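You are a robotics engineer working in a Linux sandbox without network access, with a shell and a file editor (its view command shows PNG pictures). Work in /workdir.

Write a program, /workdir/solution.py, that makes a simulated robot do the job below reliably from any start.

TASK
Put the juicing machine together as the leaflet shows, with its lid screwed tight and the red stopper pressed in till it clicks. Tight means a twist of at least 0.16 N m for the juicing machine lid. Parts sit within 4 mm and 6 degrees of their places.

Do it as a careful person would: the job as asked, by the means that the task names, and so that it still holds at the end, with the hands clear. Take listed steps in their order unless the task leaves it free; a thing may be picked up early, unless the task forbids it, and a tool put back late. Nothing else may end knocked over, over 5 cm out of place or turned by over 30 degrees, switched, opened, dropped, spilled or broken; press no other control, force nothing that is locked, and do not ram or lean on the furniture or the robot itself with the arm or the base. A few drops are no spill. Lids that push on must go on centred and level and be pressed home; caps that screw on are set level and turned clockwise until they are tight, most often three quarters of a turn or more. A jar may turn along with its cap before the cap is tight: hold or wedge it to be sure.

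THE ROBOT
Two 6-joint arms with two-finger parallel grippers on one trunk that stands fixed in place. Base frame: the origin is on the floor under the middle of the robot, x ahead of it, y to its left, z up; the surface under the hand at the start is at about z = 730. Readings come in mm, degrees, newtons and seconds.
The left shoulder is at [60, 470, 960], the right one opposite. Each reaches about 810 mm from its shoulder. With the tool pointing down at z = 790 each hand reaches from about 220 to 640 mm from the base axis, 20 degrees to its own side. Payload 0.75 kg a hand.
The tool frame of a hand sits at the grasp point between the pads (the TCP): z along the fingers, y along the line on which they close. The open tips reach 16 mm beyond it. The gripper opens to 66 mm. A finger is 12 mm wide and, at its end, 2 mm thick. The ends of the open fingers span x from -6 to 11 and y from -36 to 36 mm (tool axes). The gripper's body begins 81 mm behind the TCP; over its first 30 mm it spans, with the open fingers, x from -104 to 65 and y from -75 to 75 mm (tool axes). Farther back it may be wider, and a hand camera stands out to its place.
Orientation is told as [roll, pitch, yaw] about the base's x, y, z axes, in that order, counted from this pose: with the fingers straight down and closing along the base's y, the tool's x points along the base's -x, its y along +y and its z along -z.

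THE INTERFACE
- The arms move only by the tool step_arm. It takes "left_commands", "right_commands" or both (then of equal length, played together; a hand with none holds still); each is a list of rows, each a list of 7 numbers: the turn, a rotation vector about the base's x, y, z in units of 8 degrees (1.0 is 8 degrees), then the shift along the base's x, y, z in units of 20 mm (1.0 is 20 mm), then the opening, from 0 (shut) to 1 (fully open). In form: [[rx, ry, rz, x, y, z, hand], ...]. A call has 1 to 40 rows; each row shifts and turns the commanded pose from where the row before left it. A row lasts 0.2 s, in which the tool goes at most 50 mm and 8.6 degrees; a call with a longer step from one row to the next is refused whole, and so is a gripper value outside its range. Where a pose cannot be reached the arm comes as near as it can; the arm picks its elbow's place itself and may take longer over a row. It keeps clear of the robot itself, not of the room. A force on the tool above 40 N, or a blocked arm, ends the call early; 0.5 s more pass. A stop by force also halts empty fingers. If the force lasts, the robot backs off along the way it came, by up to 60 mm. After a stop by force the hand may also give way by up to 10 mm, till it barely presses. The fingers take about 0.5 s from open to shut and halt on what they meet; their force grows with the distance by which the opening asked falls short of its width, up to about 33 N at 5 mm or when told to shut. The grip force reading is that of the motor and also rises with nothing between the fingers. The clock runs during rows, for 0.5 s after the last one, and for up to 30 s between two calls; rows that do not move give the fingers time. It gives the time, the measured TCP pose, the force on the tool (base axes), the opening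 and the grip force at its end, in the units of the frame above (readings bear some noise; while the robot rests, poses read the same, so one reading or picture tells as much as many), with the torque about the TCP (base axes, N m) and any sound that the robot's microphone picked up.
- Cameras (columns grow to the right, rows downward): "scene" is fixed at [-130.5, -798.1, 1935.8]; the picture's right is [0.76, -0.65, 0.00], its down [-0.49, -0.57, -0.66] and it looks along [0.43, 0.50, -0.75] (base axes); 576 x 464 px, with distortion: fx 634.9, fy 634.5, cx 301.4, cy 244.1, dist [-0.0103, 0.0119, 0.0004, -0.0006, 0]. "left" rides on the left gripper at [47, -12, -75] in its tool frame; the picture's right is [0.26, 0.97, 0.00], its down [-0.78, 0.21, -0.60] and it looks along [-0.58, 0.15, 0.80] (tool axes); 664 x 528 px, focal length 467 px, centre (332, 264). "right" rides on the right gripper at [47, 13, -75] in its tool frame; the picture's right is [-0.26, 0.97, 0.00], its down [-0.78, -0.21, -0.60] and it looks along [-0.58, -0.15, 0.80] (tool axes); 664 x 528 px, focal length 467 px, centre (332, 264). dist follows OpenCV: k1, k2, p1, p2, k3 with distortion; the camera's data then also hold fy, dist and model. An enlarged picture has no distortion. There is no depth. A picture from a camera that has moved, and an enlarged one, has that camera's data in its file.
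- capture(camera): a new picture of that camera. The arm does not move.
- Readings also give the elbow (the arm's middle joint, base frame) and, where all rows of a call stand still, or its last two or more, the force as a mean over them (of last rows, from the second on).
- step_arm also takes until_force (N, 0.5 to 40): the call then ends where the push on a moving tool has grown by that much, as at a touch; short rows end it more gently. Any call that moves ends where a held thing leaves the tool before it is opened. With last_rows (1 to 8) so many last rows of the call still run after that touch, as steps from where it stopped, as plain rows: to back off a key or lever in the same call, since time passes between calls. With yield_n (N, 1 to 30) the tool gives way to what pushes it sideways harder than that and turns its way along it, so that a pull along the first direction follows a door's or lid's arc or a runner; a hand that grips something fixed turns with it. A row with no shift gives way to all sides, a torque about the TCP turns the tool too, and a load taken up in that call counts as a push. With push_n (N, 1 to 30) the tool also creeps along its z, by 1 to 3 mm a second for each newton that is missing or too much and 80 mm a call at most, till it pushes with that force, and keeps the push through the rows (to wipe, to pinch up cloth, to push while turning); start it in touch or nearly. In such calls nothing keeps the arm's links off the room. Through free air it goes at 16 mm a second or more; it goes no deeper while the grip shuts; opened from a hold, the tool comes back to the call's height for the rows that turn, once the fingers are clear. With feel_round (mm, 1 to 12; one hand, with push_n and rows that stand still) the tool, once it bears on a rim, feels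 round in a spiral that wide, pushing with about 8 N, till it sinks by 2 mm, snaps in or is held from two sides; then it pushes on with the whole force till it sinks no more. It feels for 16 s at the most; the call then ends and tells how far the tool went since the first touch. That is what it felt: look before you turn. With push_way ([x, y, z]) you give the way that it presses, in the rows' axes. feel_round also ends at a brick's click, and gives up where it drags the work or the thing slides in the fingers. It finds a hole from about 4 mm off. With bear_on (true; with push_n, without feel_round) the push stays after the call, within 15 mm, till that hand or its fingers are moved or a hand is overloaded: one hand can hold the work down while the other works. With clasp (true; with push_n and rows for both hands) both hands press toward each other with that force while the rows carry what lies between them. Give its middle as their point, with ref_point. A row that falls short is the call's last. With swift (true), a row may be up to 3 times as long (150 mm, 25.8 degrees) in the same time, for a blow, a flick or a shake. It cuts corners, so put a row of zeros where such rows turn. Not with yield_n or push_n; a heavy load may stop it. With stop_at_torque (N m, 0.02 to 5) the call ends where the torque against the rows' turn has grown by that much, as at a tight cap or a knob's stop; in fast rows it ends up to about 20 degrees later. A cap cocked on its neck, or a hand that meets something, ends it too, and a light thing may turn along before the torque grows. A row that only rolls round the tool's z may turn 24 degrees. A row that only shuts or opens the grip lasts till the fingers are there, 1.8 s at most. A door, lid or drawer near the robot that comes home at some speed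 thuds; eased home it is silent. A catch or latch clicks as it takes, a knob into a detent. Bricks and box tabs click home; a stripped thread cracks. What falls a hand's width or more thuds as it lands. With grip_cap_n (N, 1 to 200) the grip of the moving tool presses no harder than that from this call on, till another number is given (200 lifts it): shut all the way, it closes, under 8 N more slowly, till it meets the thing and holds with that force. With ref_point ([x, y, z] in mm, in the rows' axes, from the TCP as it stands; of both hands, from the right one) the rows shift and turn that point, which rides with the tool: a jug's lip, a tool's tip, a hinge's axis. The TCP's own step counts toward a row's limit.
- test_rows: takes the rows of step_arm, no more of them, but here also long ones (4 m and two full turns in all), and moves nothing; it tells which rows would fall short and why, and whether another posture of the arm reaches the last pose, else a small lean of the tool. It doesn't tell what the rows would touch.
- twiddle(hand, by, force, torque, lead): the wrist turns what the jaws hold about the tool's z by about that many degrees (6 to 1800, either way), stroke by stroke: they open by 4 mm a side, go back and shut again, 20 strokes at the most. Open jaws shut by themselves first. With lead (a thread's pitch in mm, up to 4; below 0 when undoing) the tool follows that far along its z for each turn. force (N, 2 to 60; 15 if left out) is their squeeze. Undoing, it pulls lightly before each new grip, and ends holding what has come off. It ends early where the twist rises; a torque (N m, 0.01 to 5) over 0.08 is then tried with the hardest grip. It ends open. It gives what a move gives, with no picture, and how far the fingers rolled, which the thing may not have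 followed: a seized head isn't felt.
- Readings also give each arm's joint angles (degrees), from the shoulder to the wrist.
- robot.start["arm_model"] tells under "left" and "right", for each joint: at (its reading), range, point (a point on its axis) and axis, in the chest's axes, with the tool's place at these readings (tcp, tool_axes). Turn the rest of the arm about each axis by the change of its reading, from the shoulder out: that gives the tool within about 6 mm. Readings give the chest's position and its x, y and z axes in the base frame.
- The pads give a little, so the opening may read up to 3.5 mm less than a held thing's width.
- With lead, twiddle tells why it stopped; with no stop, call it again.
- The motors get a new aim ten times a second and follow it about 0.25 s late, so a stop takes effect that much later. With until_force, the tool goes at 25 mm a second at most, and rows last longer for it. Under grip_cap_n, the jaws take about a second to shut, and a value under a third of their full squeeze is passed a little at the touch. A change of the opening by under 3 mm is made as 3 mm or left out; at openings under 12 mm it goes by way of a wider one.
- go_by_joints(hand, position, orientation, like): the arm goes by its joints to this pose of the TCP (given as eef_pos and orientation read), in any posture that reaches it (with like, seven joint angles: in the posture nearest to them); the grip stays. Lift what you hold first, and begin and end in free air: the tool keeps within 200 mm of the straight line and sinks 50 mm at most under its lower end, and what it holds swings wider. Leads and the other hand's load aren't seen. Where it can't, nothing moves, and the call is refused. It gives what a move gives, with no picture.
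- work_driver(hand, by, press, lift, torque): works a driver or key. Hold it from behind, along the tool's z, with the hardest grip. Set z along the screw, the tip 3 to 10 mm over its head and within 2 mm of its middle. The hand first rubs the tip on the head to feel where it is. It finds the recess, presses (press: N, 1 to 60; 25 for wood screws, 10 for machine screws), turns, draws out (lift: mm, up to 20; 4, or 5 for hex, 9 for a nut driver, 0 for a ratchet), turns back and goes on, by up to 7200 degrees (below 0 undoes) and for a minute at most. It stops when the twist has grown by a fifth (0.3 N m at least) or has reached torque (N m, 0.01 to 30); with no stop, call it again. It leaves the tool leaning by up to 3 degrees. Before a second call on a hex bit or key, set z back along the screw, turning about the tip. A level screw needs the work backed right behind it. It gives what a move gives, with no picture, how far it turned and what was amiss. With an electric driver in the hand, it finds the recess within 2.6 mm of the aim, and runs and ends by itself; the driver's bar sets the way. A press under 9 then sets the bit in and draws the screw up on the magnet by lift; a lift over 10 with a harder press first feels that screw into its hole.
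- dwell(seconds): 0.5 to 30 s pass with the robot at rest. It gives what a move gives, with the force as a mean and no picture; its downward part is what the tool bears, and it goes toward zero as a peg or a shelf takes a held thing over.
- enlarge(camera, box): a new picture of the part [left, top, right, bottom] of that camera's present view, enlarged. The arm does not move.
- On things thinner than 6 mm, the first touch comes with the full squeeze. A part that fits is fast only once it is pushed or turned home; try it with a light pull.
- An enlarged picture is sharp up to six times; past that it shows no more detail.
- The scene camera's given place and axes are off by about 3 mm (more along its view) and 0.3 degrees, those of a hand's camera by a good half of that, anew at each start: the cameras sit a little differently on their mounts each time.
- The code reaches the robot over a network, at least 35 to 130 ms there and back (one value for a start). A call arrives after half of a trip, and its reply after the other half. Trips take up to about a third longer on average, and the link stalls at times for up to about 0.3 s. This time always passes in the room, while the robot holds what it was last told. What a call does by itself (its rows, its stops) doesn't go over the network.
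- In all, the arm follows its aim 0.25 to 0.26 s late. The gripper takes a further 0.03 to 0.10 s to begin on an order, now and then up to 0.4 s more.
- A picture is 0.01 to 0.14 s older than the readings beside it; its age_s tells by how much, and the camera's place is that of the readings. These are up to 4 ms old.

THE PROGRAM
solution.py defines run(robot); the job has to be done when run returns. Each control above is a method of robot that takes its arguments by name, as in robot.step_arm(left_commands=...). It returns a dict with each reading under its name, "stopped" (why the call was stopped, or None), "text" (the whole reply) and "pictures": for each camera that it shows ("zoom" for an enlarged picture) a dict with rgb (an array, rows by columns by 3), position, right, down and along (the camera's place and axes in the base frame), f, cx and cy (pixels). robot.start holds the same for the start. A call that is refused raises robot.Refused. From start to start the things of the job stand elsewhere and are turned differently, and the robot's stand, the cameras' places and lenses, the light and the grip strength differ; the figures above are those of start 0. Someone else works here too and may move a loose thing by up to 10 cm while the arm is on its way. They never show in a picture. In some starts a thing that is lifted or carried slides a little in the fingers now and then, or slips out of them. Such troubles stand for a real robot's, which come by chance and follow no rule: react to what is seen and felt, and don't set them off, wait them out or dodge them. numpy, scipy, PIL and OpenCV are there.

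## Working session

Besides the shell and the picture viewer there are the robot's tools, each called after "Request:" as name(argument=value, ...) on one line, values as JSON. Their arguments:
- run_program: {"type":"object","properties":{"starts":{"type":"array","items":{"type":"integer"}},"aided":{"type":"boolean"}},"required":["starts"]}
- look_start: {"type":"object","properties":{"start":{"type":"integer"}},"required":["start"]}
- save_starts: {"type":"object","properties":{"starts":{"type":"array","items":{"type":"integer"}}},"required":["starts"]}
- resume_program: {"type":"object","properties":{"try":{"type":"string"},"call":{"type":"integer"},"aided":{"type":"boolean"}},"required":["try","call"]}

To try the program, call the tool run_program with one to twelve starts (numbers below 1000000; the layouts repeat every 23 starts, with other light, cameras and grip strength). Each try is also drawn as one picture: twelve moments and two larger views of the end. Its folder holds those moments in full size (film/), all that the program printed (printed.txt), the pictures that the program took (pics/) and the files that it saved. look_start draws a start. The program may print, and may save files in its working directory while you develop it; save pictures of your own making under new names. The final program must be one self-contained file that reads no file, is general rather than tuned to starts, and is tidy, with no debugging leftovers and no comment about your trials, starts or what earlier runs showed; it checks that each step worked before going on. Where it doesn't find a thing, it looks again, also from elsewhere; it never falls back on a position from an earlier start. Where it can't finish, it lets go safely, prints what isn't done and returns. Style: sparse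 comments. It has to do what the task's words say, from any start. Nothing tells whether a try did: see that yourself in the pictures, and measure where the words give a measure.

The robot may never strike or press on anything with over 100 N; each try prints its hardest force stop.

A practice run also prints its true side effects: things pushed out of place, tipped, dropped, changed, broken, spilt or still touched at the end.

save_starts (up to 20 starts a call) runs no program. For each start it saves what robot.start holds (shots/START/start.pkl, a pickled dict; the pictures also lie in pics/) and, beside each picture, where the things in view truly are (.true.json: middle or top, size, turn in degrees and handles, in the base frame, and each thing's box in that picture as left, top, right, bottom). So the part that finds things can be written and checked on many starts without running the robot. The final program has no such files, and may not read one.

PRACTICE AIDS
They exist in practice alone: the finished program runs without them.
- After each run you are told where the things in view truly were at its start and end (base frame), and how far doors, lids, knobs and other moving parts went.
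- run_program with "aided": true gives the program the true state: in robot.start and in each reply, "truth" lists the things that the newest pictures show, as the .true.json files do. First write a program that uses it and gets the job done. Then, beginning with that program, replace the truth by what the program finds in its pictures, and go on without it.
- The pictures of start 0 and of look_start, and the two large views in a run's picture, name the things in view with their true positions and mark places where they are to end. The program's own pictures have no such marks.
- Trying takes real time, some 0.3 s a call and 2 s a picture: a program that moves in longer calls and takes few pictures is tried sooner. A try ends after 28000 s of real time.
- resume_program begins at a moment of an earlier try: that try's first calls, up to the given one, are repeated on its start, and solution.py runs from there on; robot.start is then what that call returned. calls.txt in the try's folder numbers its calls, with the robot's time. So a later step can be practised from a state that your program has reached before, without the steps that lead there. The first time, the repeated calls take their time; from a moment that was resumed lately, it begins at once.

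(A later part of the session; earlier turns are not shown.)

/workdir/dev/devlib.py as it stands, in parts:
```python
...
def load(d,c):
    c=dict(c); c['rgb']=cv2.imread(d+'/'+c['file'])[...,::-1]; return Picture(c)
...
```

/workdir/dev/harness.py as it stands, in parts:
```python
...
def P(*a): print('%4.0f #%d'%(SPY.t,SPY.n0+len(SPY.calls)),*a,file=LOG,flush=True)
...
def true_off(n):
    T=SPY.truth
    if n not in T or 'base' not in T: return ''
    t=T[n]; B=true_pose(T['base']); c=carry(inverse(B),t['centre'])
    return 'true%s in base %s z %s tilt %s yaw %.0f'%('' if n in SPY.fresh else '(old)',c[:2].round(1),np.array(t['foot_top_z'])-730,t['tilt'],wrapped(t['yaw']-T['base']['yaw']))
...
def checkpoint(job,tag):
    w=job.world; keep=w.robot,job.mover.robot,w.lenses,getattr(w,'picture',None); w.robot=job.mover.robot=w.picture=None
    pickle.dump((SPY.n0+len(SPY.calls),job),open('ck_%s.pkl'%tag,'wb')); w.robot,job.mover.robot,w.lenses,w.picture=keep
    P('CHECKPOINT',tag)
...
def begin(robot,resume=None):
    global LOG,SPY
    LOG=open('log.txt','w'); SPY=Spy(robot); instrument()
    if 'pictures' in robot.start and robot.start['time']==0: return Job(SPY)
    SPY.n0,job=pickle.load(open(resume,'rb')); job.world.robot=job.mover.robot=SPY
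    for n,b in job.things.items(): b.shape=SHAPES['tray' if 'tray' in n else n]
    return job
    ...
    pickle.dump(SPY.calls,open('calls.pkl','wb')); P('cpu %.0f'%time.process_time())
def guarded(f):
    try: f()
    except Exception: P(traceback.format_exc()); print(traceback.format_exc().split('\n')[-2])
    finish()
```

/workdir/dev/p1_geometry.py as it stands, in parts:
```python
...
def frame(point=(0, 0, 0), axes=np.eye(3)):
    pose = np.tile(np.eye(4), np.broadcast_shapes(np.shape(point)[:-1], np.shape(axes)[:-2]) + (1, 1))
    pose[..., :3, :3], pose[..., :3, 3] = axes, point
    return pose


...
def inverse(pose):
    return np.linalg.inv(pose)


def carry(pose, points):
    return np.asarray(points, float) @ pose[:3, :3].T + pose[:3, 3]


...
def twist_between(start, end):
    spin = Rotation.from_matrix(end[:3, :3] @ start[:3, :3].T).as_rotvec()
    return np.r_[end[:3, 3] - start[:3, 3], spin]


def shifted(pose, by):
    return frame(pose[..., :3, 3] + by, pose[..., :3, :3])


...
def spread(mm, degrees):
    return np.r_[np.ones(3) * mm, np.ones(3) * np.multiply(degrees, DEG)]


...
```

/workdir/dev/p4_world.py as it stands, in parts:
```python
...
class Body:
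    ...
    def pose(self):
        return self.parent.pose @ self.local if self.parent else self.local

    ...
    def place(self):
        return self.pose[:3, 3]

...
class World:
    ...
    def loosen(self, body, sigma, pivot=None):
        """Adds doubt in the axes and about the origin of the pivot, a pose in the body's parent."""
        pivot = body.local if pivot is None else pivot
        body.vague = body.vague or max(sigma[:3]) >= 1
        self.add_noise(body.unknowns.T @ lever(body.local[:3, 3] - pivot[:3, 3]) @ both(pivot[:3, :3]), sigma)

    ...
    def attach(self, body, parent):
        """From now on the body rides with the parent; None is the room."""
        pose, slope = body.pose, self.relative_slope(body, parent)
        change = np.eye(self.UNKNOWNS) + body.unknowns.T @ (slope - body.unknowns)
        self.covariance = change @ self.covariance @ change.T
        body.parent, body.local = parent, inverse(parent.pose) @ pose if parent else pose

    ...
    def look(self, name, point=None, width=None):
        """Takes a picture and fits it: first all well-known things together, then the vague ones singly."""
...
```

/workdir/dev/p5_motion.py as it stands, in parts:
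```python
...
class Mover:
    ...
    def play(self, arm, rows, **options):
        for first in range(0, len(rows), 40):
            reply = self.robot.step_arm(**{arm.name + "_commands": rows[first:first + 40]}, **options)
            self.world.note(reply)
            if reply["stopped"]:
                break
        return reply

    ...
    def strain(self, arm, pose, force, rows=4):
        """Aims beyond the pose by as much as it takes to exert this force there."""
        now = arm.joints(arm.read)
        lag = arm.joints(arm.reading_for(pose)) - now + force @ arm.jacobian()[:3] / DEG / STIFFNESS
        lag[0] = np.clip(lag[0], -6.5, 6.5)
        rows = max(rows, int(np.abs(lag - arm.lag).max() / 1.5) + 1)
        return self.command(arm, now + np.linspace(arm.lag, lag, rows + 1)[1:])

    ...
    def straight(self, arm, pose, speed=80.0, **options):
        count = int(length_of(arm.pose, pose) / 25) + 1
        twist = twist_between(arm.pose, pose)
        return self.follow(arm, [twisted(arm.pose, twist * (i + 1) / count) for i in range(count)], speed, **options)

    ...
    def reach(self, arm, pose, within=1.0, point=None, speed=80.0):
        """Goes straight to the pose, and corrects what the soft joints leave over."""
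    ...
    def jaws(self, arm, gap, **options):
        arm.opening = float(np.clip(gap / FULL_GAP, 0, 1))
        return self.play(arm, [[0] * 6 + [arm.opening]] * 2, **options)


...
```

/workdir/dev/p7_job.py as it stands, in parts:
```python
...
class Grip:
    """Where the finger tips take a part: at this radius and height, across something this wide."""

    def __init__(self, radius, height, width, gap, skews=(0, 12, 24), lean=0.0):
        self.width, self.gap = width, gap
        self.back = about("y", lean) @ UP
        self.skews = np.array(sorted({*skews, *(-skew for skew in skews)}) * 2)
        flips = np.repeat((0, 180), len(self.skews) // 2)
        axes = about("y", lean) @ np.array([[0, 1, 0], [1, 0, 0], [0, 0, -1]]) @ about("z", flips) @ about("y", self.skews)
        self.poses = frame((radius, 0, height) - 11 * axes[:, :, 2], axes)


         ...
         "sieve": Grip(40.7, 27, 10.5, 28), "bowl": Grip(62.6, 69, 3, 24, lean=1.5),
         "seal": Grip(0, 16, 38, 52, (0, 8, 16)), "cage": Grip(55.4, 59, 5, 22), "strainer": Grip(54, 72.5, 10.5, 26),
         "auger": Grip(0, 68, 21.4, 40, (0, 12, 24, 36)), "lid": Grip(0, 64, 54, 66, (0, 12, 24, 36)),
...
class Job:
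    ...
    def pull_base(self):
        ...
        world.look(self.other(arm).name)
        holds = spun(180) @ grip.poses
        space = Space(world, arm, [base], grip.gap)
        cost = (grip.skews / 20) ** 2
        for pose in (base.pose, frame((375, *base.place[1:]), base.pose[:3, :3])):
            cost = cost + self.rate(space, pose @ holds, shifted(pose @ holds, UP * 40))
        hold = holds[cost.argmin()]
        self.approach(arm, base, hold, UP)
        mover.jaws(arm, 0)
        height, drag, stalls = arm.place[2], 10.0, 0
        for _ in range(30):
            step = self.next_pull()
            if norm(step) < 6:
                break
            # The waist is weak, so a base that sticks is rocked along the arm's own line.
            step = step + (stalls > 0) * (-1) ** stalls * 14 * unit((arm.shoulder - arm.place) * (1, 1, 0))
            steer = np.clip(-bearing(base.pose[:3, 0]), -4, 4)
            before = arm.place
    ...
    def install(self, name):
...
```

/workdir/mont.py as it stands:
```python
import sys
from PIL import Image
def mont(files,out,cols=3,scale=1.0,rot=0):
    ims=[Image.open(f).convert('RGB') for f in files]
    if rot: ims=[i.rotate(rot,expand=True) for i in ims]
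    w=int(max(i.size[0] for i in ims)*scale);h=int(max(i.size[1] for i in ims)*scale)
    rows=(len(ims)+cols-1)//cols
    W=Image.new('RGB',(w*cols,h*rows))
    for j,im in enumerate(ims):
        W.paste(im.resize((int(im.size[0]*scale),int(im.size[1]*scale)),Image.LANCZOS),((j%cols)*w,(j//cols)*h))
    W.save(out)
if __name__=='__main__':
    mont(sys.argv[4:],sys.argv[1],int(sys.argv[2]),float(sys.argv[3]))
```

```bash
cd /workdir; python mont.py /tmp/a.png 3 0.75 runs/004_start0/pics/00[4-9]_zoom.png; python - <<'E'
import json
t=json.load(open('/workdir/shots/0/pics/000_scene.true.json'))
for x in (t if isinstance(t,list) else t.get('things',t)): print(x)
E
```

```text
{'name': 'juicing machine base', 'centre': [484.0, -5.0, 823.0], 'size': [244.0, 231.0, 186.0], 'yaw': -84.0, 'tilt': 0, 'foot_top_z': [730.0, 916.0], 'box': [215, 198, 322, 304]}
{'name': 'pulp cup', 'centre': [399.0, -449.0, 782.0], 'size': [86.0, 86.0, 95.0], 'yaw': 63.0, 'tilt': 0, 'foot_top_z': [735.0, 830.0], 'box': [367, 367, 413, 427]}
{'name': 'juice beaker', 'centre': [476.0, -228.0, 782.0], 'size': [86.0, 86.0, 95.0], 'yaw': -90.0, 'tilt': 0, 'foot_top_z': [735.0, 830.0], 'box': [322, 281, 362, 335]}
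{'name': 'froth sieve', 'centre': [392.0, -329.0, 750.0], 'size': [92.0, 92.0, 31.0], 'yaw': -90.0, 'tilt': 0, 'foot_top_z': [735.0, 766.0], 'box': [321, 346, 365, 386]}
{'name': 'juicing bowl', 'centre': [564.0, 390.0, 777.0], 'size': [149.0, 168.0, 85.0], 'yaw': -87.0, 'tilt': 0, 'foot_top_z': [735.0, 820.0], 'box': [186, 125, 240, 193]}
{'name': 'shaft seal', 'centre': [484.0, -332.0, 744.0], 'size': [38.0, 38.0, 19.0], 'yaw': -49.0, 'tilt': 0, 'foot_top_z': [735.0, 754.0], 'box': [366, 338, 384, 355]}
{'name': 'wiper cage', 'centre': [601.0, -253.0, 766.0], 'size': [116.0, 116.0, 62.0], 'yaw': -90.0, 'tilt': 0, 'foot_top_z': [735.0, 797.0], 'box': [362, 264, 414, 319]}
{'name': 'strainer basket', 'centre': [602.0, -403.0, 772.0], 'size': [119.0, 119.0, 74.0], 'yaw': -90.0, 'tilt': 0, 'foot_top_z': [735.0, 809.0], 'box': [412, 299, 468, 355]}
{'name': 'juicing auger', 'centre': [477.0, 229.0, 775.0], 'size': [76.0, 76.0, 80.0], 'yaw': -87.0, 'tilt': 0, 'foot_top_z': [735.0, 815.0], 'box': [206, 187, 234, 219]}
{'name': 'feed hopper', 'centre': [602.0, 236.0, 757.0], 'size': [110.0, 110.0, 44.0], 'yaw': -87.0, 'tilt': 0, 'foot_top_z': [735.0, 779.0], 'box': [236, 164, 277, 197]}
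{'name': 'food pusher', 'centre': [359.0, 240.0, 780.0], 'size': [56.0, 56.0, 90.0], 'yaw': 98.0, 'tilt': 0, 'foot_top_z': [735.0, 825.0], 'box': [167, 202, 190, 236]}
{'name': 'juicing machine lid', 'centre': [398.0, 388.0, 775.0], 'size': [141.0, 141.0, 81.0], 'yaw': -87.0, 'tilt': 0, 'foot_top_z': [735.0, 816.0], 'box': [136, 167, 183, 212]}
{'name': 'spout stopper', 'centre': [255.0, -331.0, 741.0], 'size': [22.0, 22.0, 32.0], 'yaw': -58.0, 'tilt': 90, 'foot_top_z': [730.0, 752.0], 'box': [285, 403, 303, 416]}
{'name': 'juicing machine fittings tray', 'centre': [502.0, -328.0, 734.0], 'size': [320.0, 350.0, 9.0], 'yaw': -90.0, 'tilt': 0, 'foot_top_z': [730.0, 739.0], 'box': [292, 264, 482, 442]}
```

View /tmp/a.png

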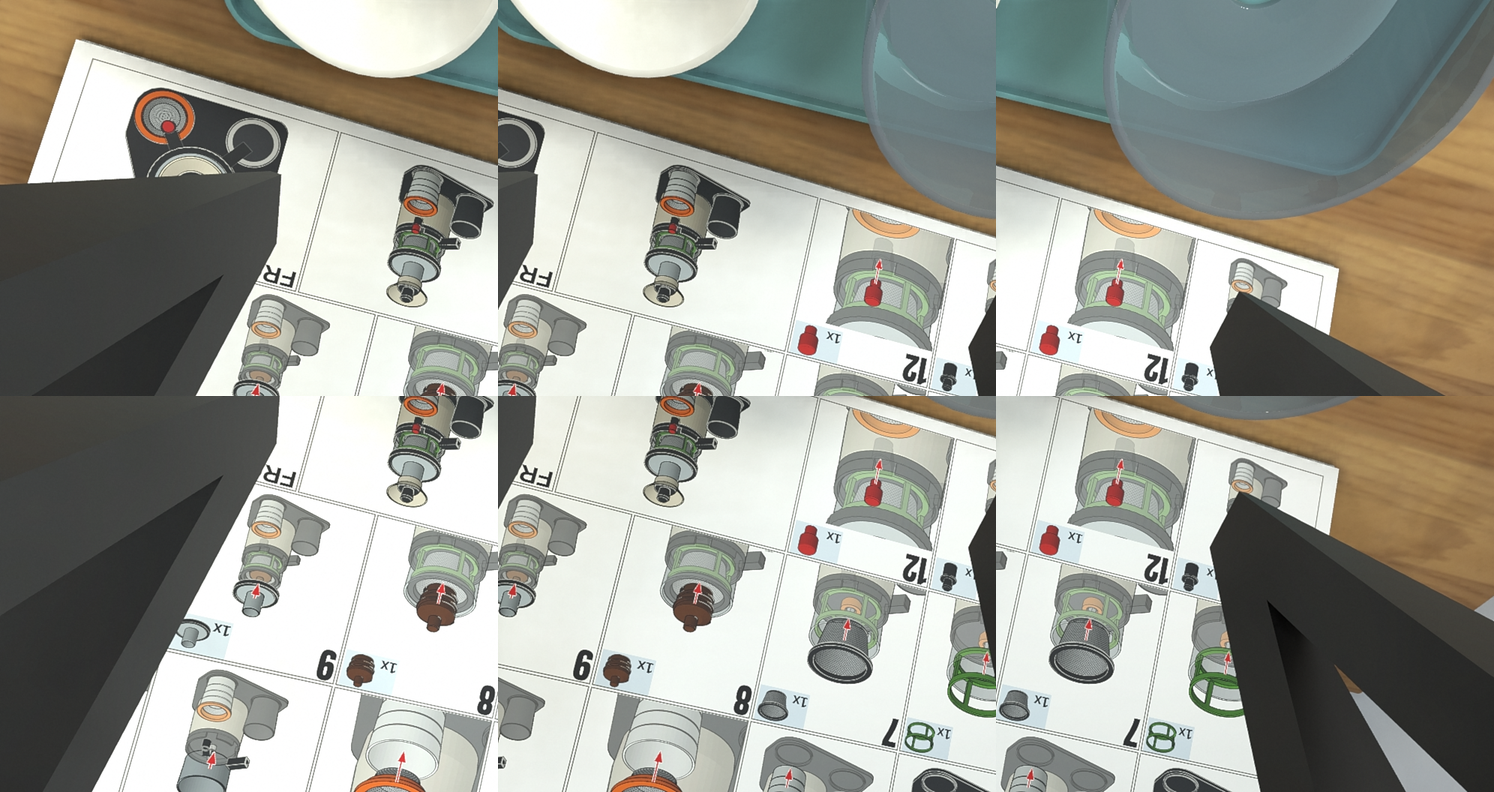

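```bash
cd /workdir; tail -5 runs/017_start0/calls.txt; grep CHECK runs/017_start0/log.txt; cat > solution.py <<'E'
import sys; sys.path.insert(0,'/workdir/dev')
from harness import *
def run(robot):
    job=begin(robot,'/workdir/runs/017_start0/ck_seal.pkl')
    def go():
        for n in ORDER[4:8]:
            checkpoint(job,n); job.install(n)
        checkpoint(job,ORDER[8])
    guarded(go)
E
```

```text
237 279.1 s step_arm
238 280.7 s step_arm
239 280.8 s capture
240 281.1 s enlarge
241 281.3 s capture
  29 #19 CHECKPOINT pull
  78 #57 CHECKPOINT beaker
 128 #103 CHECKPOINT cup
 180 #149 CHECKPOINT sieve
 224 #190 CHECKPOINT bowl
 281 #241 CHECKPOINT seal
```

Request:
resume_program(try="017_start0", call=241, aided=true)

```text
start 0: the program ran to its end; ended at 304 s after 16 calls; force stops 0; side effects: slow seal is still touched; picture: runs/018_start0/film.png
truly, at the start (base frame, mm): juicing machine base middle [484.0, -5.0, 823.0], turned -84.0 degrees; pulp cup middle [399.0, -449.0, 782.0], turned 63.0 degrees; juice beaker middle [476.0, -228.0, 782.0], turned -90.0 degrees; froth sieve middle [392.0, -329.0, 750.0], turned -90.0 degrees; juicing bowl middle [564.0, 390.0, 777.0], turned -87.0 degrees; shaft seal middle [484.0, -332.0, 744.0], turned -49.0 degrees; wiper cage middle [601.0, -253.0, 766.0], turned -90.0 degrees; strainer basket middle [602.0, -403.0, 772.0], turned -90.0 degrees; juicing auger middle [477.0, 229.0, 775.0], turned -87.0 degrees; feed hopper middle [602.0, 236.0, 757.0], turned -87.0 degrees; food pusher middle [359.0, 240.0, 780.0], turned 98.0 degrees; juicing machine lid middle [398.0, 388.0, 775.0], turned -87.0 degrees; spout stopper middle [255.0, -331.0, 741.0], turned -58.0 degrees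; juicing machine fittings tray middle [502.0, -328.0, 734.0], turned -90.0 degrees
truly, at the end (base frame, mm): juicing machine base middle [322.0, -35.0, 823.0], turned -92.0 degrees; pulp cup middle [261.0, 40.0, 791.0], turned -99.0 degrees; juice beaker middle [255.0, -106.0, 788.0], turned 8.0 degrees; froth sieve middle [255.0, -106.0, 825.0], turned 45.0 degrees; juicing bowl middle [343.0, -35.0, 912.0], turned -92.0 degrees; shaft seal middle [483.0, -333.0, 780.0], turned -49.0 degrees; wiper cage middle [601.0, -253.0, 766.0], turned -90.0 degrees; strainer basket middle [602.0, -403.0, 772.0], turned -90.0 degrees; juicing auger middle [477.0, 229.0, 775.0], turned -87.0 degrees; feed hopper middle [602.0, 236.0, 757.0], turned -87.0 degrees; food pusher middle [359.0, 240.0, 780.0], turned 98.0 degrees; juicing machine lid middle [398.0, 388.0, 775.0], turned -87.0 degrees; spout stopper middle [255.0, -331.0, 741.0], turned -58.0 degrees; juicing machine fittings tray middle [502.0, -328.0, 734.0], turned -90.0 degrees
devlib.Dropped: lost sight of the seal
```

```bash
cd /workdir; sed 's/  */ /g' runs/018_start0/log.txt | grep -v -E "harness|\^\^" | cut -c1-200| head -40; ls runs/018_start0; cd runs/018_start0; python ../../mont.py /tmp/a.png 3 0.7 $(ls o*.jpg | tail -6)
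```

```text
 281 #241 CHECKPOINT seal
 281 #241 INSTALL seal
 281 #241 INSPECT right seal
 285 #243 look right seal:80 cage:70 strai:67 right:43
 285 #243 WATCH left 245.6341141196981
 289 #244 choose seal cost 7.6 z at pick [-0. -0. -1.] put [-0. -0. -1.] [366. -39. 898.]
 289 #244 PICK right seal
 289 #244 APPROACH right seal
 295 #246 look right seal:81
 296 #247 jaws 52 -> 51.8 0.0
 299 #250 reach right [1.5 0.6 1.7] [ 0.1 -0.5 0.2]
 299 #251 look right seal:75 right:72
 299 #252 look scene seal:75 cage:56 strai:65 right:43
 301 #253 reach right [0.6 0.5 0.1] [-0.2 -0. -0. ]
 302 #254 jaws 0 -> 27.0 32.8
 304 #256 look right right:80
 304 #257 look scene strai:69
 304 #257 Traceback (most recent call last):
 try: f()
 File "solution.py", line 7, in go
 checkpoint(job,n); job.install(n)
 r=f(s,*a,**k)
 File "/workdir/dev/p7_job.py", line 281, in install
 self.pick(arm, body, hold)
 r=f(s,*a,**k)
 File "/workdir/dev/p7_job.py", line 209, in pick
 self.check_hold(arm, body, False)
 r=f(s,*a,**k)
 File "/workdir/dev/p7_job.py", line 217, in check_hold
 raise Dropped(f"lost sight of the {body.name}")
devlib.Dropped: lost sight of the seal

 304 #257 cpu 2
calls.pkl
calls.txt
ck_seal.pkl
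film
film.png
log.txt
o0243.jpg
o0246.jpg
o0251.jpg
o0252.jpg
o0256.jpg
o0257.jpg
pics
printed.txt
solution.py
```

View /tmp/a.png

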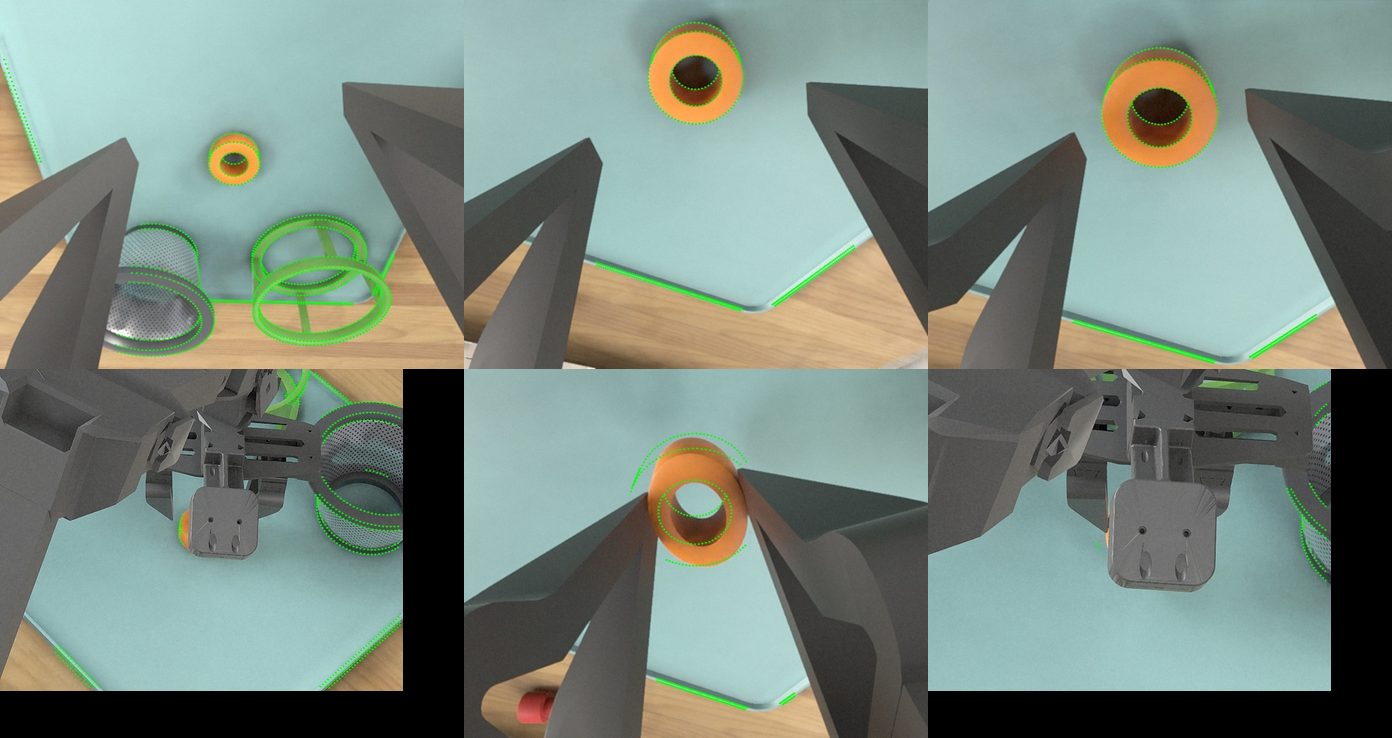

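```bash
cd /workdir; python - <<'E'
import re
s=open('dev/p7_job.py').read()
s=s.replace("skews=(0, 12, 24), lean=0.0):\n        self.width, self.gap = width, gap","skews=(0, 12, 24), lean=0.0, force=200):\n        self.width, self.gap, self.force = width, gap, force")
s=s.replace('Grip(0, 16, 38, 52, (0, 8, 16))','Grip(0, 16, 38, 52, (0, 8, 16), force=4)')
s=s.replace("""        mover.jaws(arm, 0)
        world.attach(body, arm)""","""        mover.jaws(arm, 0, grip_cap_n=grip.force)
        world.attach(body, arm)""")
open('dev/p7_job.py','w').write(s)
E
```

```text
(no output)
```

Request:
resume_program(try="017_start0", call=241, aided=true)

```text
start 0: the program ran to its end; ended at 344 s after 52 calls; force stops 0; side effects: slow seal is still touched; picture: runs/019_start0/film.png
truly, at the start (base frame, mm): juicing machine base middle [484.0, -5.0, 823.0], turned -84.0 degrees; pulp cup middle [399.0, -449.0, 782.0], turned 63.0 degrees; juice beaker middle [476.0, -228.0, 782.0], turned -90.0 degrees; froth sieve middle [392.0, -329.0, 750.0], turned -90.0 degrees; juicing bowl middle [564.0, 390.0, 777.0], turned -87.0 degrees; shaft seal middle [484.0, -332.0, 744.0], turned -49.0 degrees; wiper cage middle [601.0, -253.0, 766.0], turned -90.0 degrees; strainer basket middle [602.0, -403.0, 772.0], turned -90.0 degrees; juicing auger middle [477.0, 229.0, 775.0], turned -87.0 degrees; feed hopper middle [602.0, 236.0, 757.0], turned -87.0 degrees; food pusher middle [359.0, 240.0, 780.0], turned 98.0 degrees; juicing machine lid middle [398.0, 388.0, 775.0], turned -87.0 degrees; spout stopper middle [255.0, -331.0, 741.0], turned -58.0 degrees; juicing machine fittings tray middle [502.0, -328.0, 734.0], turned -90.0 degrees
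truly, at the end (base frame, mm): juicing machine base middle [322.0, -35.0, 823.0], turned -92.0 degrees; pulp cup middle [261.0, 40.0, 791.0], turned -99.0 degrees; juice beaker middle [255.0, -106.0, 788.0], turned 8.0 degrees; froth sieve middle [255.0, -106.0, 825.0], turned 45.0 degrees; juicing bowl middle [343.0, -35.0, 912.0], turned -92.0 degrees; shaft seal middle [362.0, -37.0, 891.0], turned 170.0 degrees; wiper cage middle [601.0, -253.0, 766.0], turned -90.0 degrees; strainer basket middle [602.0, -403.0, 772.0], turned -90.0 degrees; juicing auger middle [477.0, 229.0, 775.0], turned -87.0 degrees; feed hopper middle [602.0, 236.0, 757.0], turned -87.0 degrees; food pusher middle [359.0, 240.0, 780.0], turned 98.0 degrees; juicing machine lid middle [398.0, 388.0, 775.0], turned -87.0 degrees; spout stopper middle [255.0, -331.0, 741.0], turned -58.0 degrees; juicing machine fittings tray middle [502.0, -328.0, 734.0], turned -90.0 degrees; juicing machine parts tray middle [494.0, 320.0, 734.0], turned -87.0 degrees
devlib.Dropped: lost sight of the seal
```

```bash
cd /workdir; sed 's/  */ /g' runs/019_start0/log.txt | grep -v -E "harness|\^\^|File|r=f" | cut -c1-200| sed -n '14,60p'; cd runs/019_start0; python ../../mont.py /tmp/a.png 3 0.7 $(ls o*.jpg | tail -9)
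```

```text
 305 #257 reach right [-0.7 -0.7 -0.1] [ 0.1 0.3 -0. ]
 307 #258 jaws 0 -> 35.9 4.1
 309 #260 look right right:71 seal:65
 309 #261 look scene strai:68
 309 #261 held seal in base [ 137.5 -291.1] z 38.8 off 322.0 z -102.2 tilt 0.6 F [ 0.4 0.3 -2.4] | true in base [ 137.8 -293.1] z [40. 59.] tilt 0 yaw 43
 309 #261 LOWER right seal
 320 #264 look right base:27 cup:59 bowl:27 auger:46 lid:49 pushe:49 left:52 seal:62
 320 #265 look scene base:23 bowl:33 auger:57 hoppe:90 left:44
 320 #266 look left base:20 bowl:43 seal:61 cage:20 strai:57 right:30
 320 #266 held seal in base [6.1 2.1] z 251.1 off 5.8 z 110.1 tilt 4.2 F [-4.2 -4.9 -1.6] | true in base [9.4 2.6] z [249. 272.] tilt 4 yaw -97
 325 #269 reach right [0.3 0.4 1.3] [-0.3 0.2 -0. ]
 325 #270 look right base:33 cup:50 bowl:30 seal:60 auger:35 lid:51 pushe:38 left:55
 325 #271 look scene base:28 bowl:31 left:46
 325 #272 look left base:22 bowl:41 seal:61 cage:25 right:30
 325 #272 held seal in base [ 0.5 -0.5] z 229.5 off 0.6 z 88.5 tilt 0.2 F [3.3 3.5 0.1] | true in base [ 3.5 -0.6] z [229. 249.] tilt 1 yaw -96
 325 #272 reach right [-0.4 0.5 -0.5] [-0.2 0. -0. ]
 329 #274 reach right [-0.1 0.1 1.1] [-0.3 0.8 0.1]
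 329 #275 look right base:26 cup:45 bowl:30 seal:57 auger:23 lid:33 pushe:16 left:53
 329 #276 look scene base:27 cup:28 bowl:33 left:37
 329 #277 look left base:33 bowl:39 seal:60 cage:21 right:26
 329 #277 held seal in base [ 1. -0.2] z 189.7 off 1.1 z 48.7 tilt 1.0 F [-0.3 0.5 -0.7] | true in base [ 3.5 -0.6] z [189. 210.] tilt 2 yaw -96
 331 #279 reach right [ 0.7 0.2 -0.4] [-0.4 0.3 -0.1]
 337 #284 reach right [0.3 0.8 0.2] [ 0. -0.3 -0.1]
 337 #285 look right base:32 bowl:45 seal:69 auger:23 lid:23 pushe:13 left:63
 337 #286 look scene base:25 cup:65 bowl:32 left:44
 337 #287 look left base:43 sieve:65 bowl:39 seal:42 cage:10 right:18
 337 #287 held seal in base [ 0.4 -1.3] z 160.2 off 1.4 z 19.2 tilt 0.2 F [-2.8 -2.5 -2.2] | true in base [ 2.6 -1.6] z [160. 180.] tilt 0 yaw -96
 339 #288 reach right [ 0.1 -0. -0.4] [-0.2 0.1 0.1]
 343 #290 !! step_arm stopped in row 4 (right hand): the held thing left the tool; the commanded pose is now the measured one []
 343 #291 look right base:24 bowl:28 auger:28 lid:25 pushe:18 left:72
 343 #292 look scene base:22 cup:65 bowl:30 left:40
 343 #293 look left base:46 beake:63 sieve:67 bowl:39 right:16
 343 #293 Traceback (most recent call last):
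 try: f()
 checkpoint(job,n); job.install(n)
 self.lower(arm, body, planned)
 self.check_hold(arm, body, True)
 raise Dropped(f"lost sight of the {body.name}")
devlib.Dropped: lost sight of the seal

 343 #293 cpu 6
```

View /tmp/a.png

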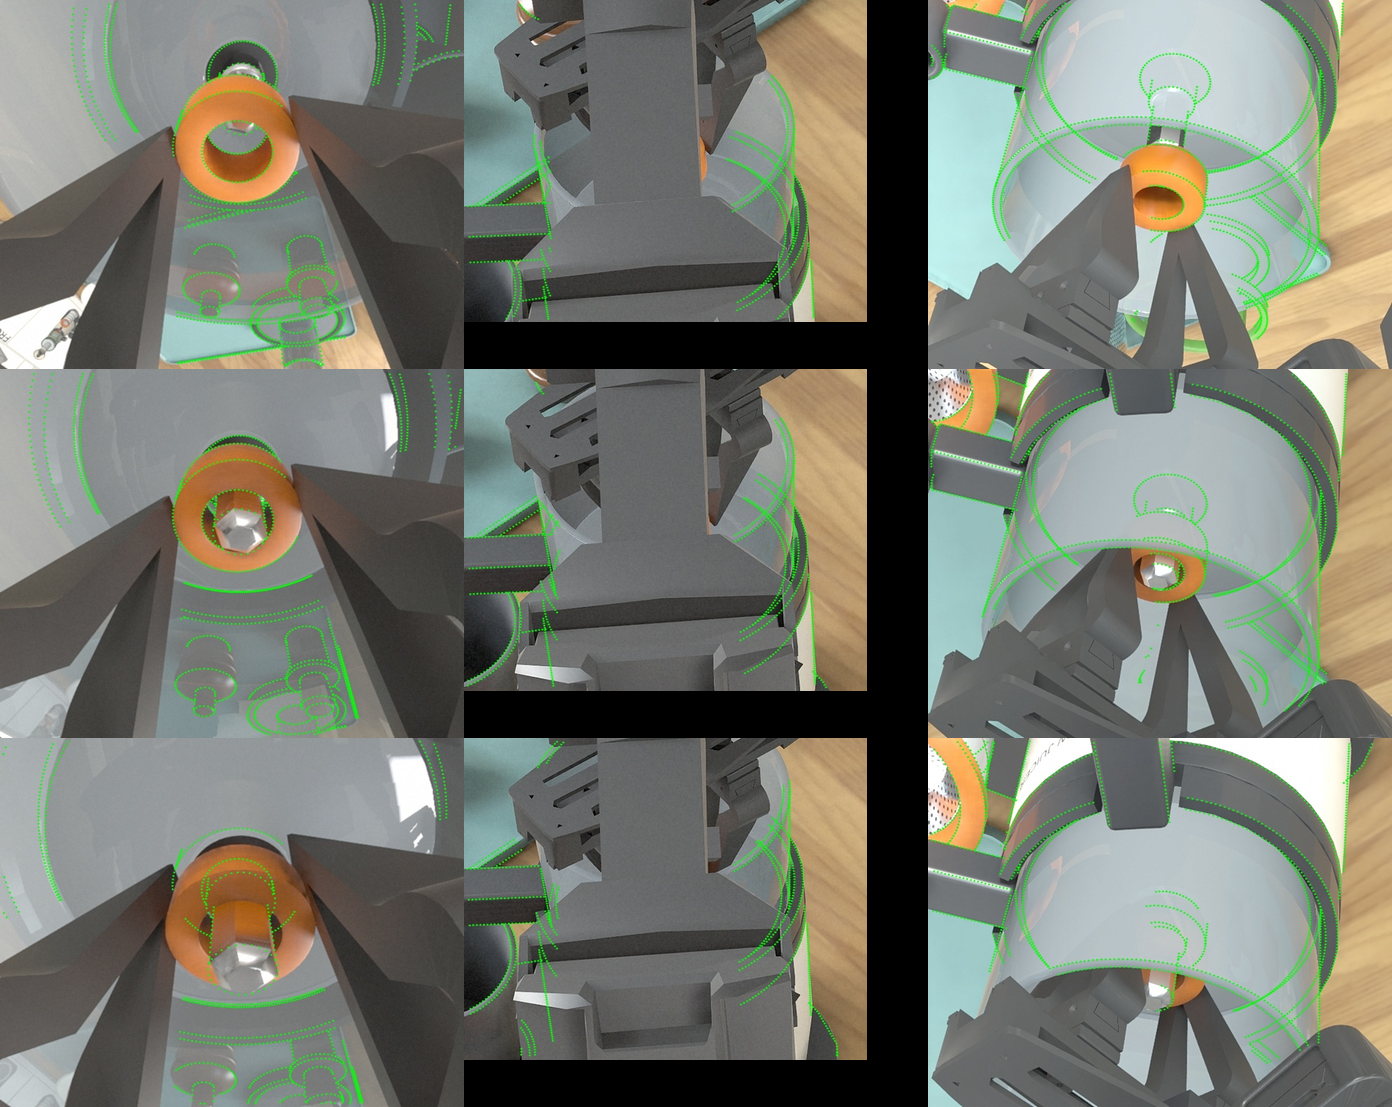

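```bash
cd /workdir; python - <<'E'
s=open('dev/harness.py').read()
s=s.replace("def guarded(f):\n    try: f()\n    except Exception: P(traceback.format_exc()); print(traceback.format_exc().split('\\n')[-2])",
"""def T(*names): P('  TRUTH',*['%s: %s;'%(n,true_off(n)) for n in names])
def guarded(f,job=None):
    try: f()
    except Exception as e:
        tb=traceback.extract_tb(e.__traceback__); P('EXC',type(e).__name__,e,' < '.join('%s:%d'%(t.name,t.lineno) for t in tb[::-1] if 'harness' not in t.filename)); print(type(e).__name__,e)
    if job: checkpoint(job,'end')""")
open('dev/harness.py','w').write(s)
E
cat > solution.py <<'E'
import sys; sys.path.insert(0,'/workdir/dev')
from harness import *
def run(robot):
    job=begin(robot,'/workdir/runs/017_start0/ck_seal.pkl')
    w,m=job.world,job.mover
    def go():
        try: job.install('seal')
        except Failure: pass
        arm=job.arms['right']; body=job.things['seal']; T('seal','bowl')
        w.attach(body,job.base); arm.load=None
        m.jaws(arm,52); w.look('right'); T('seal','bowl')
        m.straight(arm,shifted(arm.pose,UP*35),50)
        w.put(body,job.base.pose@frame((0,0,148)),spread(2,3),job.base); w.look('right'); w.look('left',body.place,150); T('seal','bowl')
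        checkpoint(job,'press')
        m.jaws(arm,24)
        top=frame(carry(job.base.pose,(0,0,body.local[2,3]+19+16+4)),arm.pose[:3,:3])
        m.reach(arm,top,1.0); w.look('right'); T('seal')
        for f in (5,10,15,22):
            r=m.play(arm,[[0]*6+[arm.opening]]*8,push_n=f); P('push',f,carry(inverse(job.base.pose),arm.place),arm.force); w.look('right'); T('seal','bowl')
        arm.lag=np.zeros(6)
        m.straight(arm,shifted(arm.pose,UP*35),50); w.loosen(body,spread(4,2)); w.look('right'); w.look('left',body.place,150); T('seal','bowl')
    guarded(go,job)
E
```

```text
(no output)
```

Request:
resume_program(try="017_start0", call=241, aided=true)

```text
start 0: the program ran to its end; ended at 365 s after 71 calls; force stops 0; side effects: none; picture: runs/020_start0/film.png
truly, at the start (base frame, mm): juicing machine base middle [484.0, -5.0, 823.0], turned -84.0 degrees; pulp cup middle [399.0, -449.0, 782.0], turned 63.0 degrees; juice beaker middle [476.0, -228.0, 782.0], turned -90.0 degrees; froth sieve middle [392.0, -329.0, 750.0], turned -90.0 degrees; juicing bowl middle [564.0, 390.0, 777.0], turned -87.0 degrees; shaft seal middle [484.0, -332.0, 744.0], turned -49.0 degrees; wiper cage middle [601.0, -253.0, 766.0], turned -90.0 degrees; strainer basket middle [602.0, -403.0, 772.0], turned -90.0 degrees; juicing auger middle [477.0, 229.0, 775.0], turned -87.0 degrees; feed hopper middle [602.0, 236.0, 757.0], turned -87.0 degrees; food pusher middle [359.0, 240.0, 780.0], turned 98.0 degrees; juicing machine lid middle [398.0, 388.0, 775.0], turned -87.0 degrees; spout stopper middle [255.0, -331.0, 741.0], turned -58.0 degrees; juicing machine fittings tray middle [502.0, -328.0, 734.0], turned -90.0 degrees
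truly, at the end (base frame, mm): juicing machine base middle [322.0, -35.0, 823.0], turned -92.0 degrees; pulp cup middle [261.0, 40.0, 791.0], turned -99.0 degrees; juice beaker middle [255.0, -106.0, 788.0], turned 8.0 degrees; froth sieve middle [255.0, -106.0, 825.0], turned 45.0 degrees; juicing bowl middle [343.0, -36.0, 912.0], turned -92.0 degrees; shaft seal middle [362.0, -35.0, 890.0], turned 172.0 degrees; wiper cage middle [601.0, -253.0, 766.0], turned -90.0 degrees; strainer basket middle [602.0, -403.0, 772.0], turned -90.0 degrees; juicing auger middle [477.0, 229.0, 775.0], turned -87.0 degrees; feed hopper middle [602.0, 236.0, 757.0], turned -87.0 degrees; food pusher middle [359.0, 240.0, 780.0], turned 98.0 degrees; juicing machine lid middle [398.0, 388.0, 775.0], turned -87.0 degrees; spout stopper middle [255.0, -331.0, 741.0], turned -58.0 degrees; juicing machine fittings tray middle [502.0, -328.0, 734.0], turned -90.0 degrees; juicing machine parts tray middle [494.0, 320.0, 734.0], turned -87.0 degrees
```

```bash
cd /workdir; sed 's/  */ /g' runs/020_start0/log.txt | grep -v -E " look " | cut -c1-220| tail -32; cd runs/020_start0; python ../../mont.py /tmp/a.png 4 0.55 $(ls o*.jpg | tail -12)
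```

```text
 306 #258 held seal in base [ 136. -290.] z 38.8 off 320.3 z -102.2 tilt 0.3 F [-0.2 -0.3 -2.6] | true in base [ 135.8 -291.1] z [39. 59.] tilt 0 yaw 43
 306 #258 LOWER right seal
 317 #263 held seal in base [5.6 2.6] z 252.6 off 5.6 z 111.6 tilt 4.4 F [-2. -2.9 -1.4] | true in base [8.4 2.6] z [251. 273.] tilt 4 yaw -95
 322 #266 reach right [-0. 0.3 -0.1] [ 0.2 -0.1 -0.1]
 322 #269 held seal in base [ 0.8 -0.9] z 230.9 off 1.2 z 89.9 tilt 0.6 F [ 1. 0.9 -1.7] | true in base [ 3.5 -0.6] z [231. 251.] tilt 1 yaw -94
 327 #273 reach right [-0. -0.7 0.1] [-0.3 0.5 -0. ]
 331 #276 reach right [ 0.8 -0.6 0.5] [ 0.5 -0.1 0.2]
 331 #279 held seal in base [0.2 0.1] z 190.2 off 0.3 z 49.2 tilt 0.7 F [-2.9 -3.8 -0.7] | true in base [2.5 0.4] z [190. 210.] tilt 1 yaw -94
 331 #279 reach right [-0.3 -0.3 -1.1] [ 0.7 -0. 0.2]
 335 #281 reach right [-0. -0.4 -0.4] [ 0.1 -0.3 -0.2]
 335 #284 held seal in base [ 1. -0.] z 161.5 off 1.1 z 20.5 tilt 0.8 F [-3.2 -4.4 -1.4] | true in base [ 3.5 -0.6] z [161. 181.] tilt 1 yaw -94
 337 #285 reach right [-0.2 -0.7 0.3] [ 0.2 -0.2 0.2]
 340 #287 !! step_arm stopped in row 4 (right hand): the held thing left the tool; the commanded pose is now the measured one []
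 340 #290 TRUTH seal: true in base [2.5 0.4] z [153. 174.] tilt 2 yaw -96; bowl: true in base [-16.5 0.7] z [140. 225.] tilt 0 yaw 0;
 343 #291 jaws 52 -> 51.8 0.1
 343 #292 TRUTH seal: true in base [2.5 0.4] z [153. 174.] tilt 2 yaw -95; bowl: true in base [-16.5 -0.3] z [140. 225.] tilt 0 yaw 0;
 345 #295 TRUTH seal: true in base [2.5 0.4] z [153. 174.] tilt 2 yaw -95; bowl: true in base [-16.5 -0.3] z [140. 225.] tilt 0 yaw 0;
 345 #295 CHECKPOINT press
 348 #296 jaws 24 -> 23.8 0.1
 352 #300 reach right [-1.3 0. 0.2] [-0.5 0.5 0.1]
 352 #301 TRUTH seal: true in base [2.5 0.4] z [153. 174.] tilt 2 yaw -95;
 354 #302 push 5 [ 3.1 2.63 188.51] [-0.5 1.6 6.9]
 354 #303 TRUTH seal: true in base [2.5 0.4] z [153. 173.] tilt 1 yaw -96; bowl: true in base [-16.5 -0.3] z [140. 225.] tilt 0 yaw 0;
 357 #304 push 10 [ 3.1 2.71 188.56] [ 0.2 -1.8 10.6]
 357 #305 TRUTH seal: true in base [2.5 0.4] z [153. 173.] tilt 1 yaw -96; bowl: true in base [-16.5 -0.3] z [140. 225.] tilt 0 yaw 0;
 359 #306 push 15 [ 3.24 2.71 188.55] [-2.6 -3.9 16.6]
 359 #307 TRUTH seal: true in base [2.5 0.4] z [153. 173.] tilt 1 yaw -96; bowl: true in base [-16.5 -0.3] z [140. 225.] tilt 0 yaw 0;
 362 #308 push 22 [ 2.94 4.69 186.42] [-4.8 -7.8 22.8]
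 362 #309 TRUTH seal: true in base [2.5 1.4] z [148. 174.] tilt 9 yaw -96; bowl: true in base [-16.5 -0.3] z [140. 225.] tilt 0 yaw 0;
 364 #312 TRUTH seal: true in base [2.5 1.4] z [147. 173.] tilt 9 yaw -96; bowl: true in base [-16.5 -0.3] z [140. 225.] tilt 0 yaw 0;
 364 #312 CHECKPOINT end
 364 #312 cpu 8
```

View /tmp/a.png

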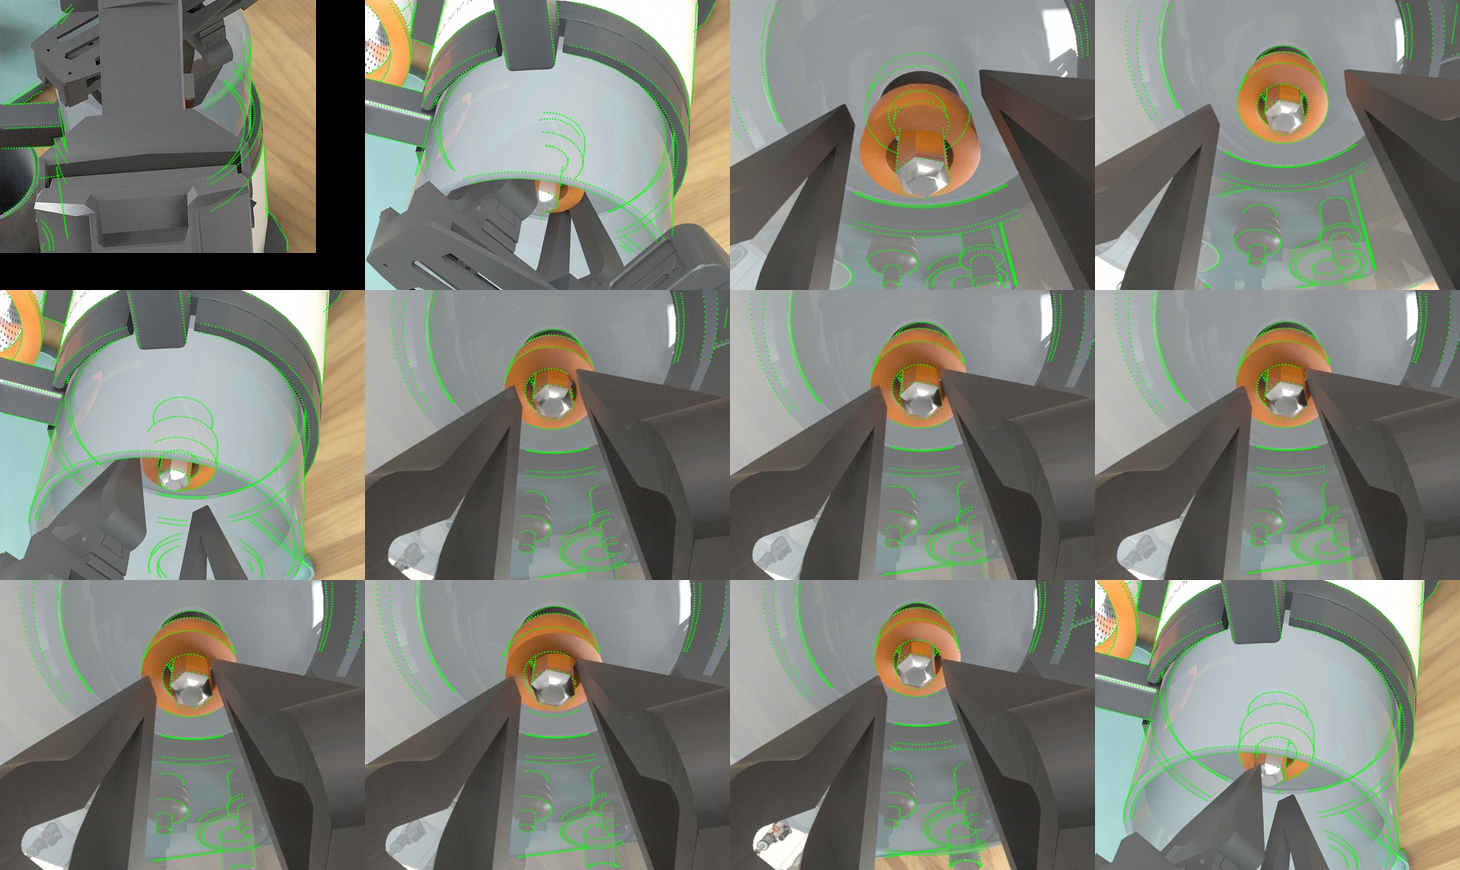

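```bash
cd /workdir; cat > solution.py <<'E'
import sys; sys.path.insert(0,'/workdir/dev')
from harness import *
def run(robot):
    job=begin(robot,'/workdir/runs/020_start0/ck_press.pkl')
    w,m=job.world,job.mover
    def go():
        arm=job.arms['right']; body=job.things['seal']
        m.jaws(arm,28)
        top=frame(carry(job.base.pose,(0,0,body.local[2,3]+19+16+4)),arm.pose[:3,:3])
        m.reach(arm,top,1.0); w.look('right'); T('seal')
        for f in (5,10,14,18,22,26,30,30):
            aim=frame(np.r_[top[:2,3],arm.place[2]-1],top[:3,:3])
            r=m.strain(arm,aim,-f*UP); P('push',f,carry(inverse(job.base.pose),arm.place),arm.force,(twist_between(top,arm.pose)[3:]/DEG),'lag',arm.lag); w.look('right'); T('seal')
        m.strain(arm,arm.pose,0*UP)
        m.straight(arm,shifted(arm.pose,UP*35),50); w.loosen(body,spread(4,2)); w.look('right'); w.look('left',body.place,150); T('seal','bowl')
    guarded(go,job)
E
```

```text
(no output)
```

Request:
resume_program(try="020_start0", call=295, aided=true)

```text
start 0: the program ran to its end; ended at 370 s after 25 calls; force stops 4, the hardest at 50 N; side effects: none; picture: runs/021_start0/film.png
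truly, at the start (base frame, mm): juicing machine base middle [484.0, -5.0, 823.0], turned -84.0 degrees; pulp cup middle [399.0, -449.0, 782.0], turned 63.0 degrees; juice beaker middle [476.0, -228.0, 782.0], turned -90.0 degrees; froth sieve middle [392.0, -329.0, 750.0], turned -90.0 degrees; juicing bowl middle [564.0, 390.0, 777.0], turned -87.0 degrees; shaft seal middle [484.0, -332.0, 744.0], turned -49.0 degrees; wiper cage middle [601.0, -253.0, 766.0], turned -90.0 degrees; strainer basket middle [602.0, -403.0, 772.0], turned -90.0 degrees; juicing auger middle [477.0, 229.0, 775.0], turned -87.0 degrees; feed hopper middle [602.0, 236.0, 757.0], turned -87.0 degrees; food pusher middle [359.0, 240.0, 780.0], turned 98.0 degrees; juicing machine lid middle [398.0, 388.0, 775.0], turned -87.0 degrees; spout stopper middle [255.0, -331.0, 741.0], turned -58.0 degrees; juicing machine fittings tray middle [502.0, -328.0, 734.0], turned -90.0 degrees
truly, at the end (base frame, mm): juicing machine base middle [322.0, -35.0, 823.0], turned -92.0 degrees; pulp cup middle [261.0, 40.0, 791.0], turned -99.0 degrees; juice beaker middle [255.0, -106.0, 788.0], turned 8.0 degrees; froth sieve middle [255.0, -106.0, 825.0], turned 45.0 degrees; juicing bowl middle [343.0, -36.0, 912.0], turned -92.0 degrees; shaft seal middle [362.0, -37.0, 880.0], turned 172.0 degrees; wiper cage middle [601.0, -253.0, 766.0], turned -90.0 degrees; strainer basket middle [602.0, -403.0, 772.0], turned -90.0 degrees; juicing auger middle [477.0, 229.0, 775.0], turned -87.0 degrees; feed hopper middle [602.0, 236.0, 757.0], turned -87.0 degrees; food pusher middle [359.0, 240.0, 780.0], turned 98.0 degrees; juicing machine lid middle [398.0, 388.0, 775.0], turned -87.0 degrees;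 spout stopper middle [255.0, -331.0, 741.0], turned -58.0 degrees; juicing machine fittings tray middle [502.0, -328.0, 734.0], turned -90.0 degrees; juicing machine parts tray middle [494.0, 320.0, 734.0], turned -87.0 degrees
```

```bash
cd /workdir; sed 's/  */ /g' runs/021_start0/log.txt | grep -v -E " look " | cut -c1-220| tail -32; cd runs/021_start0; python ../../mont.py /tmp/a.png 4 0.55 $(ls o*.jpg | tail -4)
```

```text
 348 #296 jaws 28 -> 26.8 0.1
 351 #299 reach right [ 0.2 -0.2 1.2] [-0.4 0.4 0. ]
 351 #300 TRUTH seal: true in base [2.5 0.4] z [153. 174.] tilt 2 yaw -95;
 353 #301 push 5 [ -1.51 -1.61 188.28] [-1.6 -2.9 3.6] [-0.26 0.04 0.01] lag [-0.09 1.35 -0.48 0.12 0.41 -0.1 ]
 353 #302 TRUTH seal: true in base [2.5 0.4] z [153. 174.] tilt 2 yaw -95;
 354 #303 push 10 [ -1.97 -1.74 184.08] [-0.3 0.2 12.9] [-0.65 0.26 -0.02] lag [-0.14 2.13 0.34 0.18 -0.14 -0.18]
 354 #304 TRUTH seal: true in base [2.5 0.4] z [151. 170.] tilt 0 yaw -95;
 356 #305 push 14 [ -2.22 -2.12 173.58] [-0.3 0.2 16. ] [-1. 0.32 -0.14] lag [-0.2 2.56 0.18 0.34 0.45 -0.4 ]
 356 #306 TRUTH seal: true in base [ 2.5 -0.6] z [140. 159.] tilt 0 yaw -96;
 358 #307 push 18 [ -1.86 -2.14 173.54] [-1.5 -4. 35.5] [-0.4 0.17 -0.1 ] lag [-0.08 4.32 0.95 0.14 -0.32 -0.2 ]
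 358 #308 TRUTH seal: true in base [ 2.5 -0.6] z [140. 159.] tilt 0 yaw -96;
 360 #309 !! step_arm stopped in row 3 (right hand): the force on the tool passed its limit at 43 N (the readings are from after the stop); the commanded pose is now the measured one []
 360 #309 push 22 [ -2.17 -2.18 173.65] [-0.2 -0.3 2.6] [-0.29 0.21 -0.1 ] lag [0. 0. 0. 0. 0. 0.]
 360 #310 TRUTH seal: true in base [ 2.5 -0.6] z [140. 159.] tilt 0 yaw -96;
 362 #311 !! step_arm stopped in row 6 (right hand): the force on the tool passed its limit at 47 N (the readings are from after the stop); the commanded pose is now the measured one []
 362 #311 push 26 [ -1.99 -2.09 173.52] [0.1 0.6 2.3] [-0.31 0.33 -0.02] lag [0. 0. 0. 0. 0. 0.]
 362 #312 TRUTH seal: true in base [ 2.5 -0.6] z [140. 159.] tilt 0 yaw -96;
 364 #313 !! step_arm stopped in row 6 (right hand): the force on the tool passed its limit at 50 N (the readings are from after the stop); the commanded pose is now the measured one []
 364 #313 push 30 [ -1.81 -1.96 173.46] [1.3 1.4 2.6] [-0.22 0.35 -0.01] lag [0. 0. 0. 0. 0. 0.]
 364 #314 TRUTH seal: true in base [ 2.5 -0.6] z [140. 159.] tilt 0 yaw -96;
 365 #315 !! step_arm stopped in row 6 (right hand): the force on the tool passed its limit at 48 N (the readings are from after the stop); the commanded pose is now the measured one []
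 365 #315 push 30 [ -1.73 -1.8 173.44] [1.2 0.4 1.4] [-0.22 0.37 0.08] lag [0. 0. 0. 0. 0. 0.]
 365 #316 TRUTH seal: true in base [ 2.5 -0.6] z [140. 159.] tilt 0 yaw -96;
 369 #320 TRUTH seal: true in base [ 2.5 -0.6] z [140. 159.] tilt 0 yaw -96; bowl: true in base [-16.5 -0.3] z [140. 225.] tilt 0 yaw 0;
 369 #320 CHECKPOINT end
 369 #320 cpu 3
```

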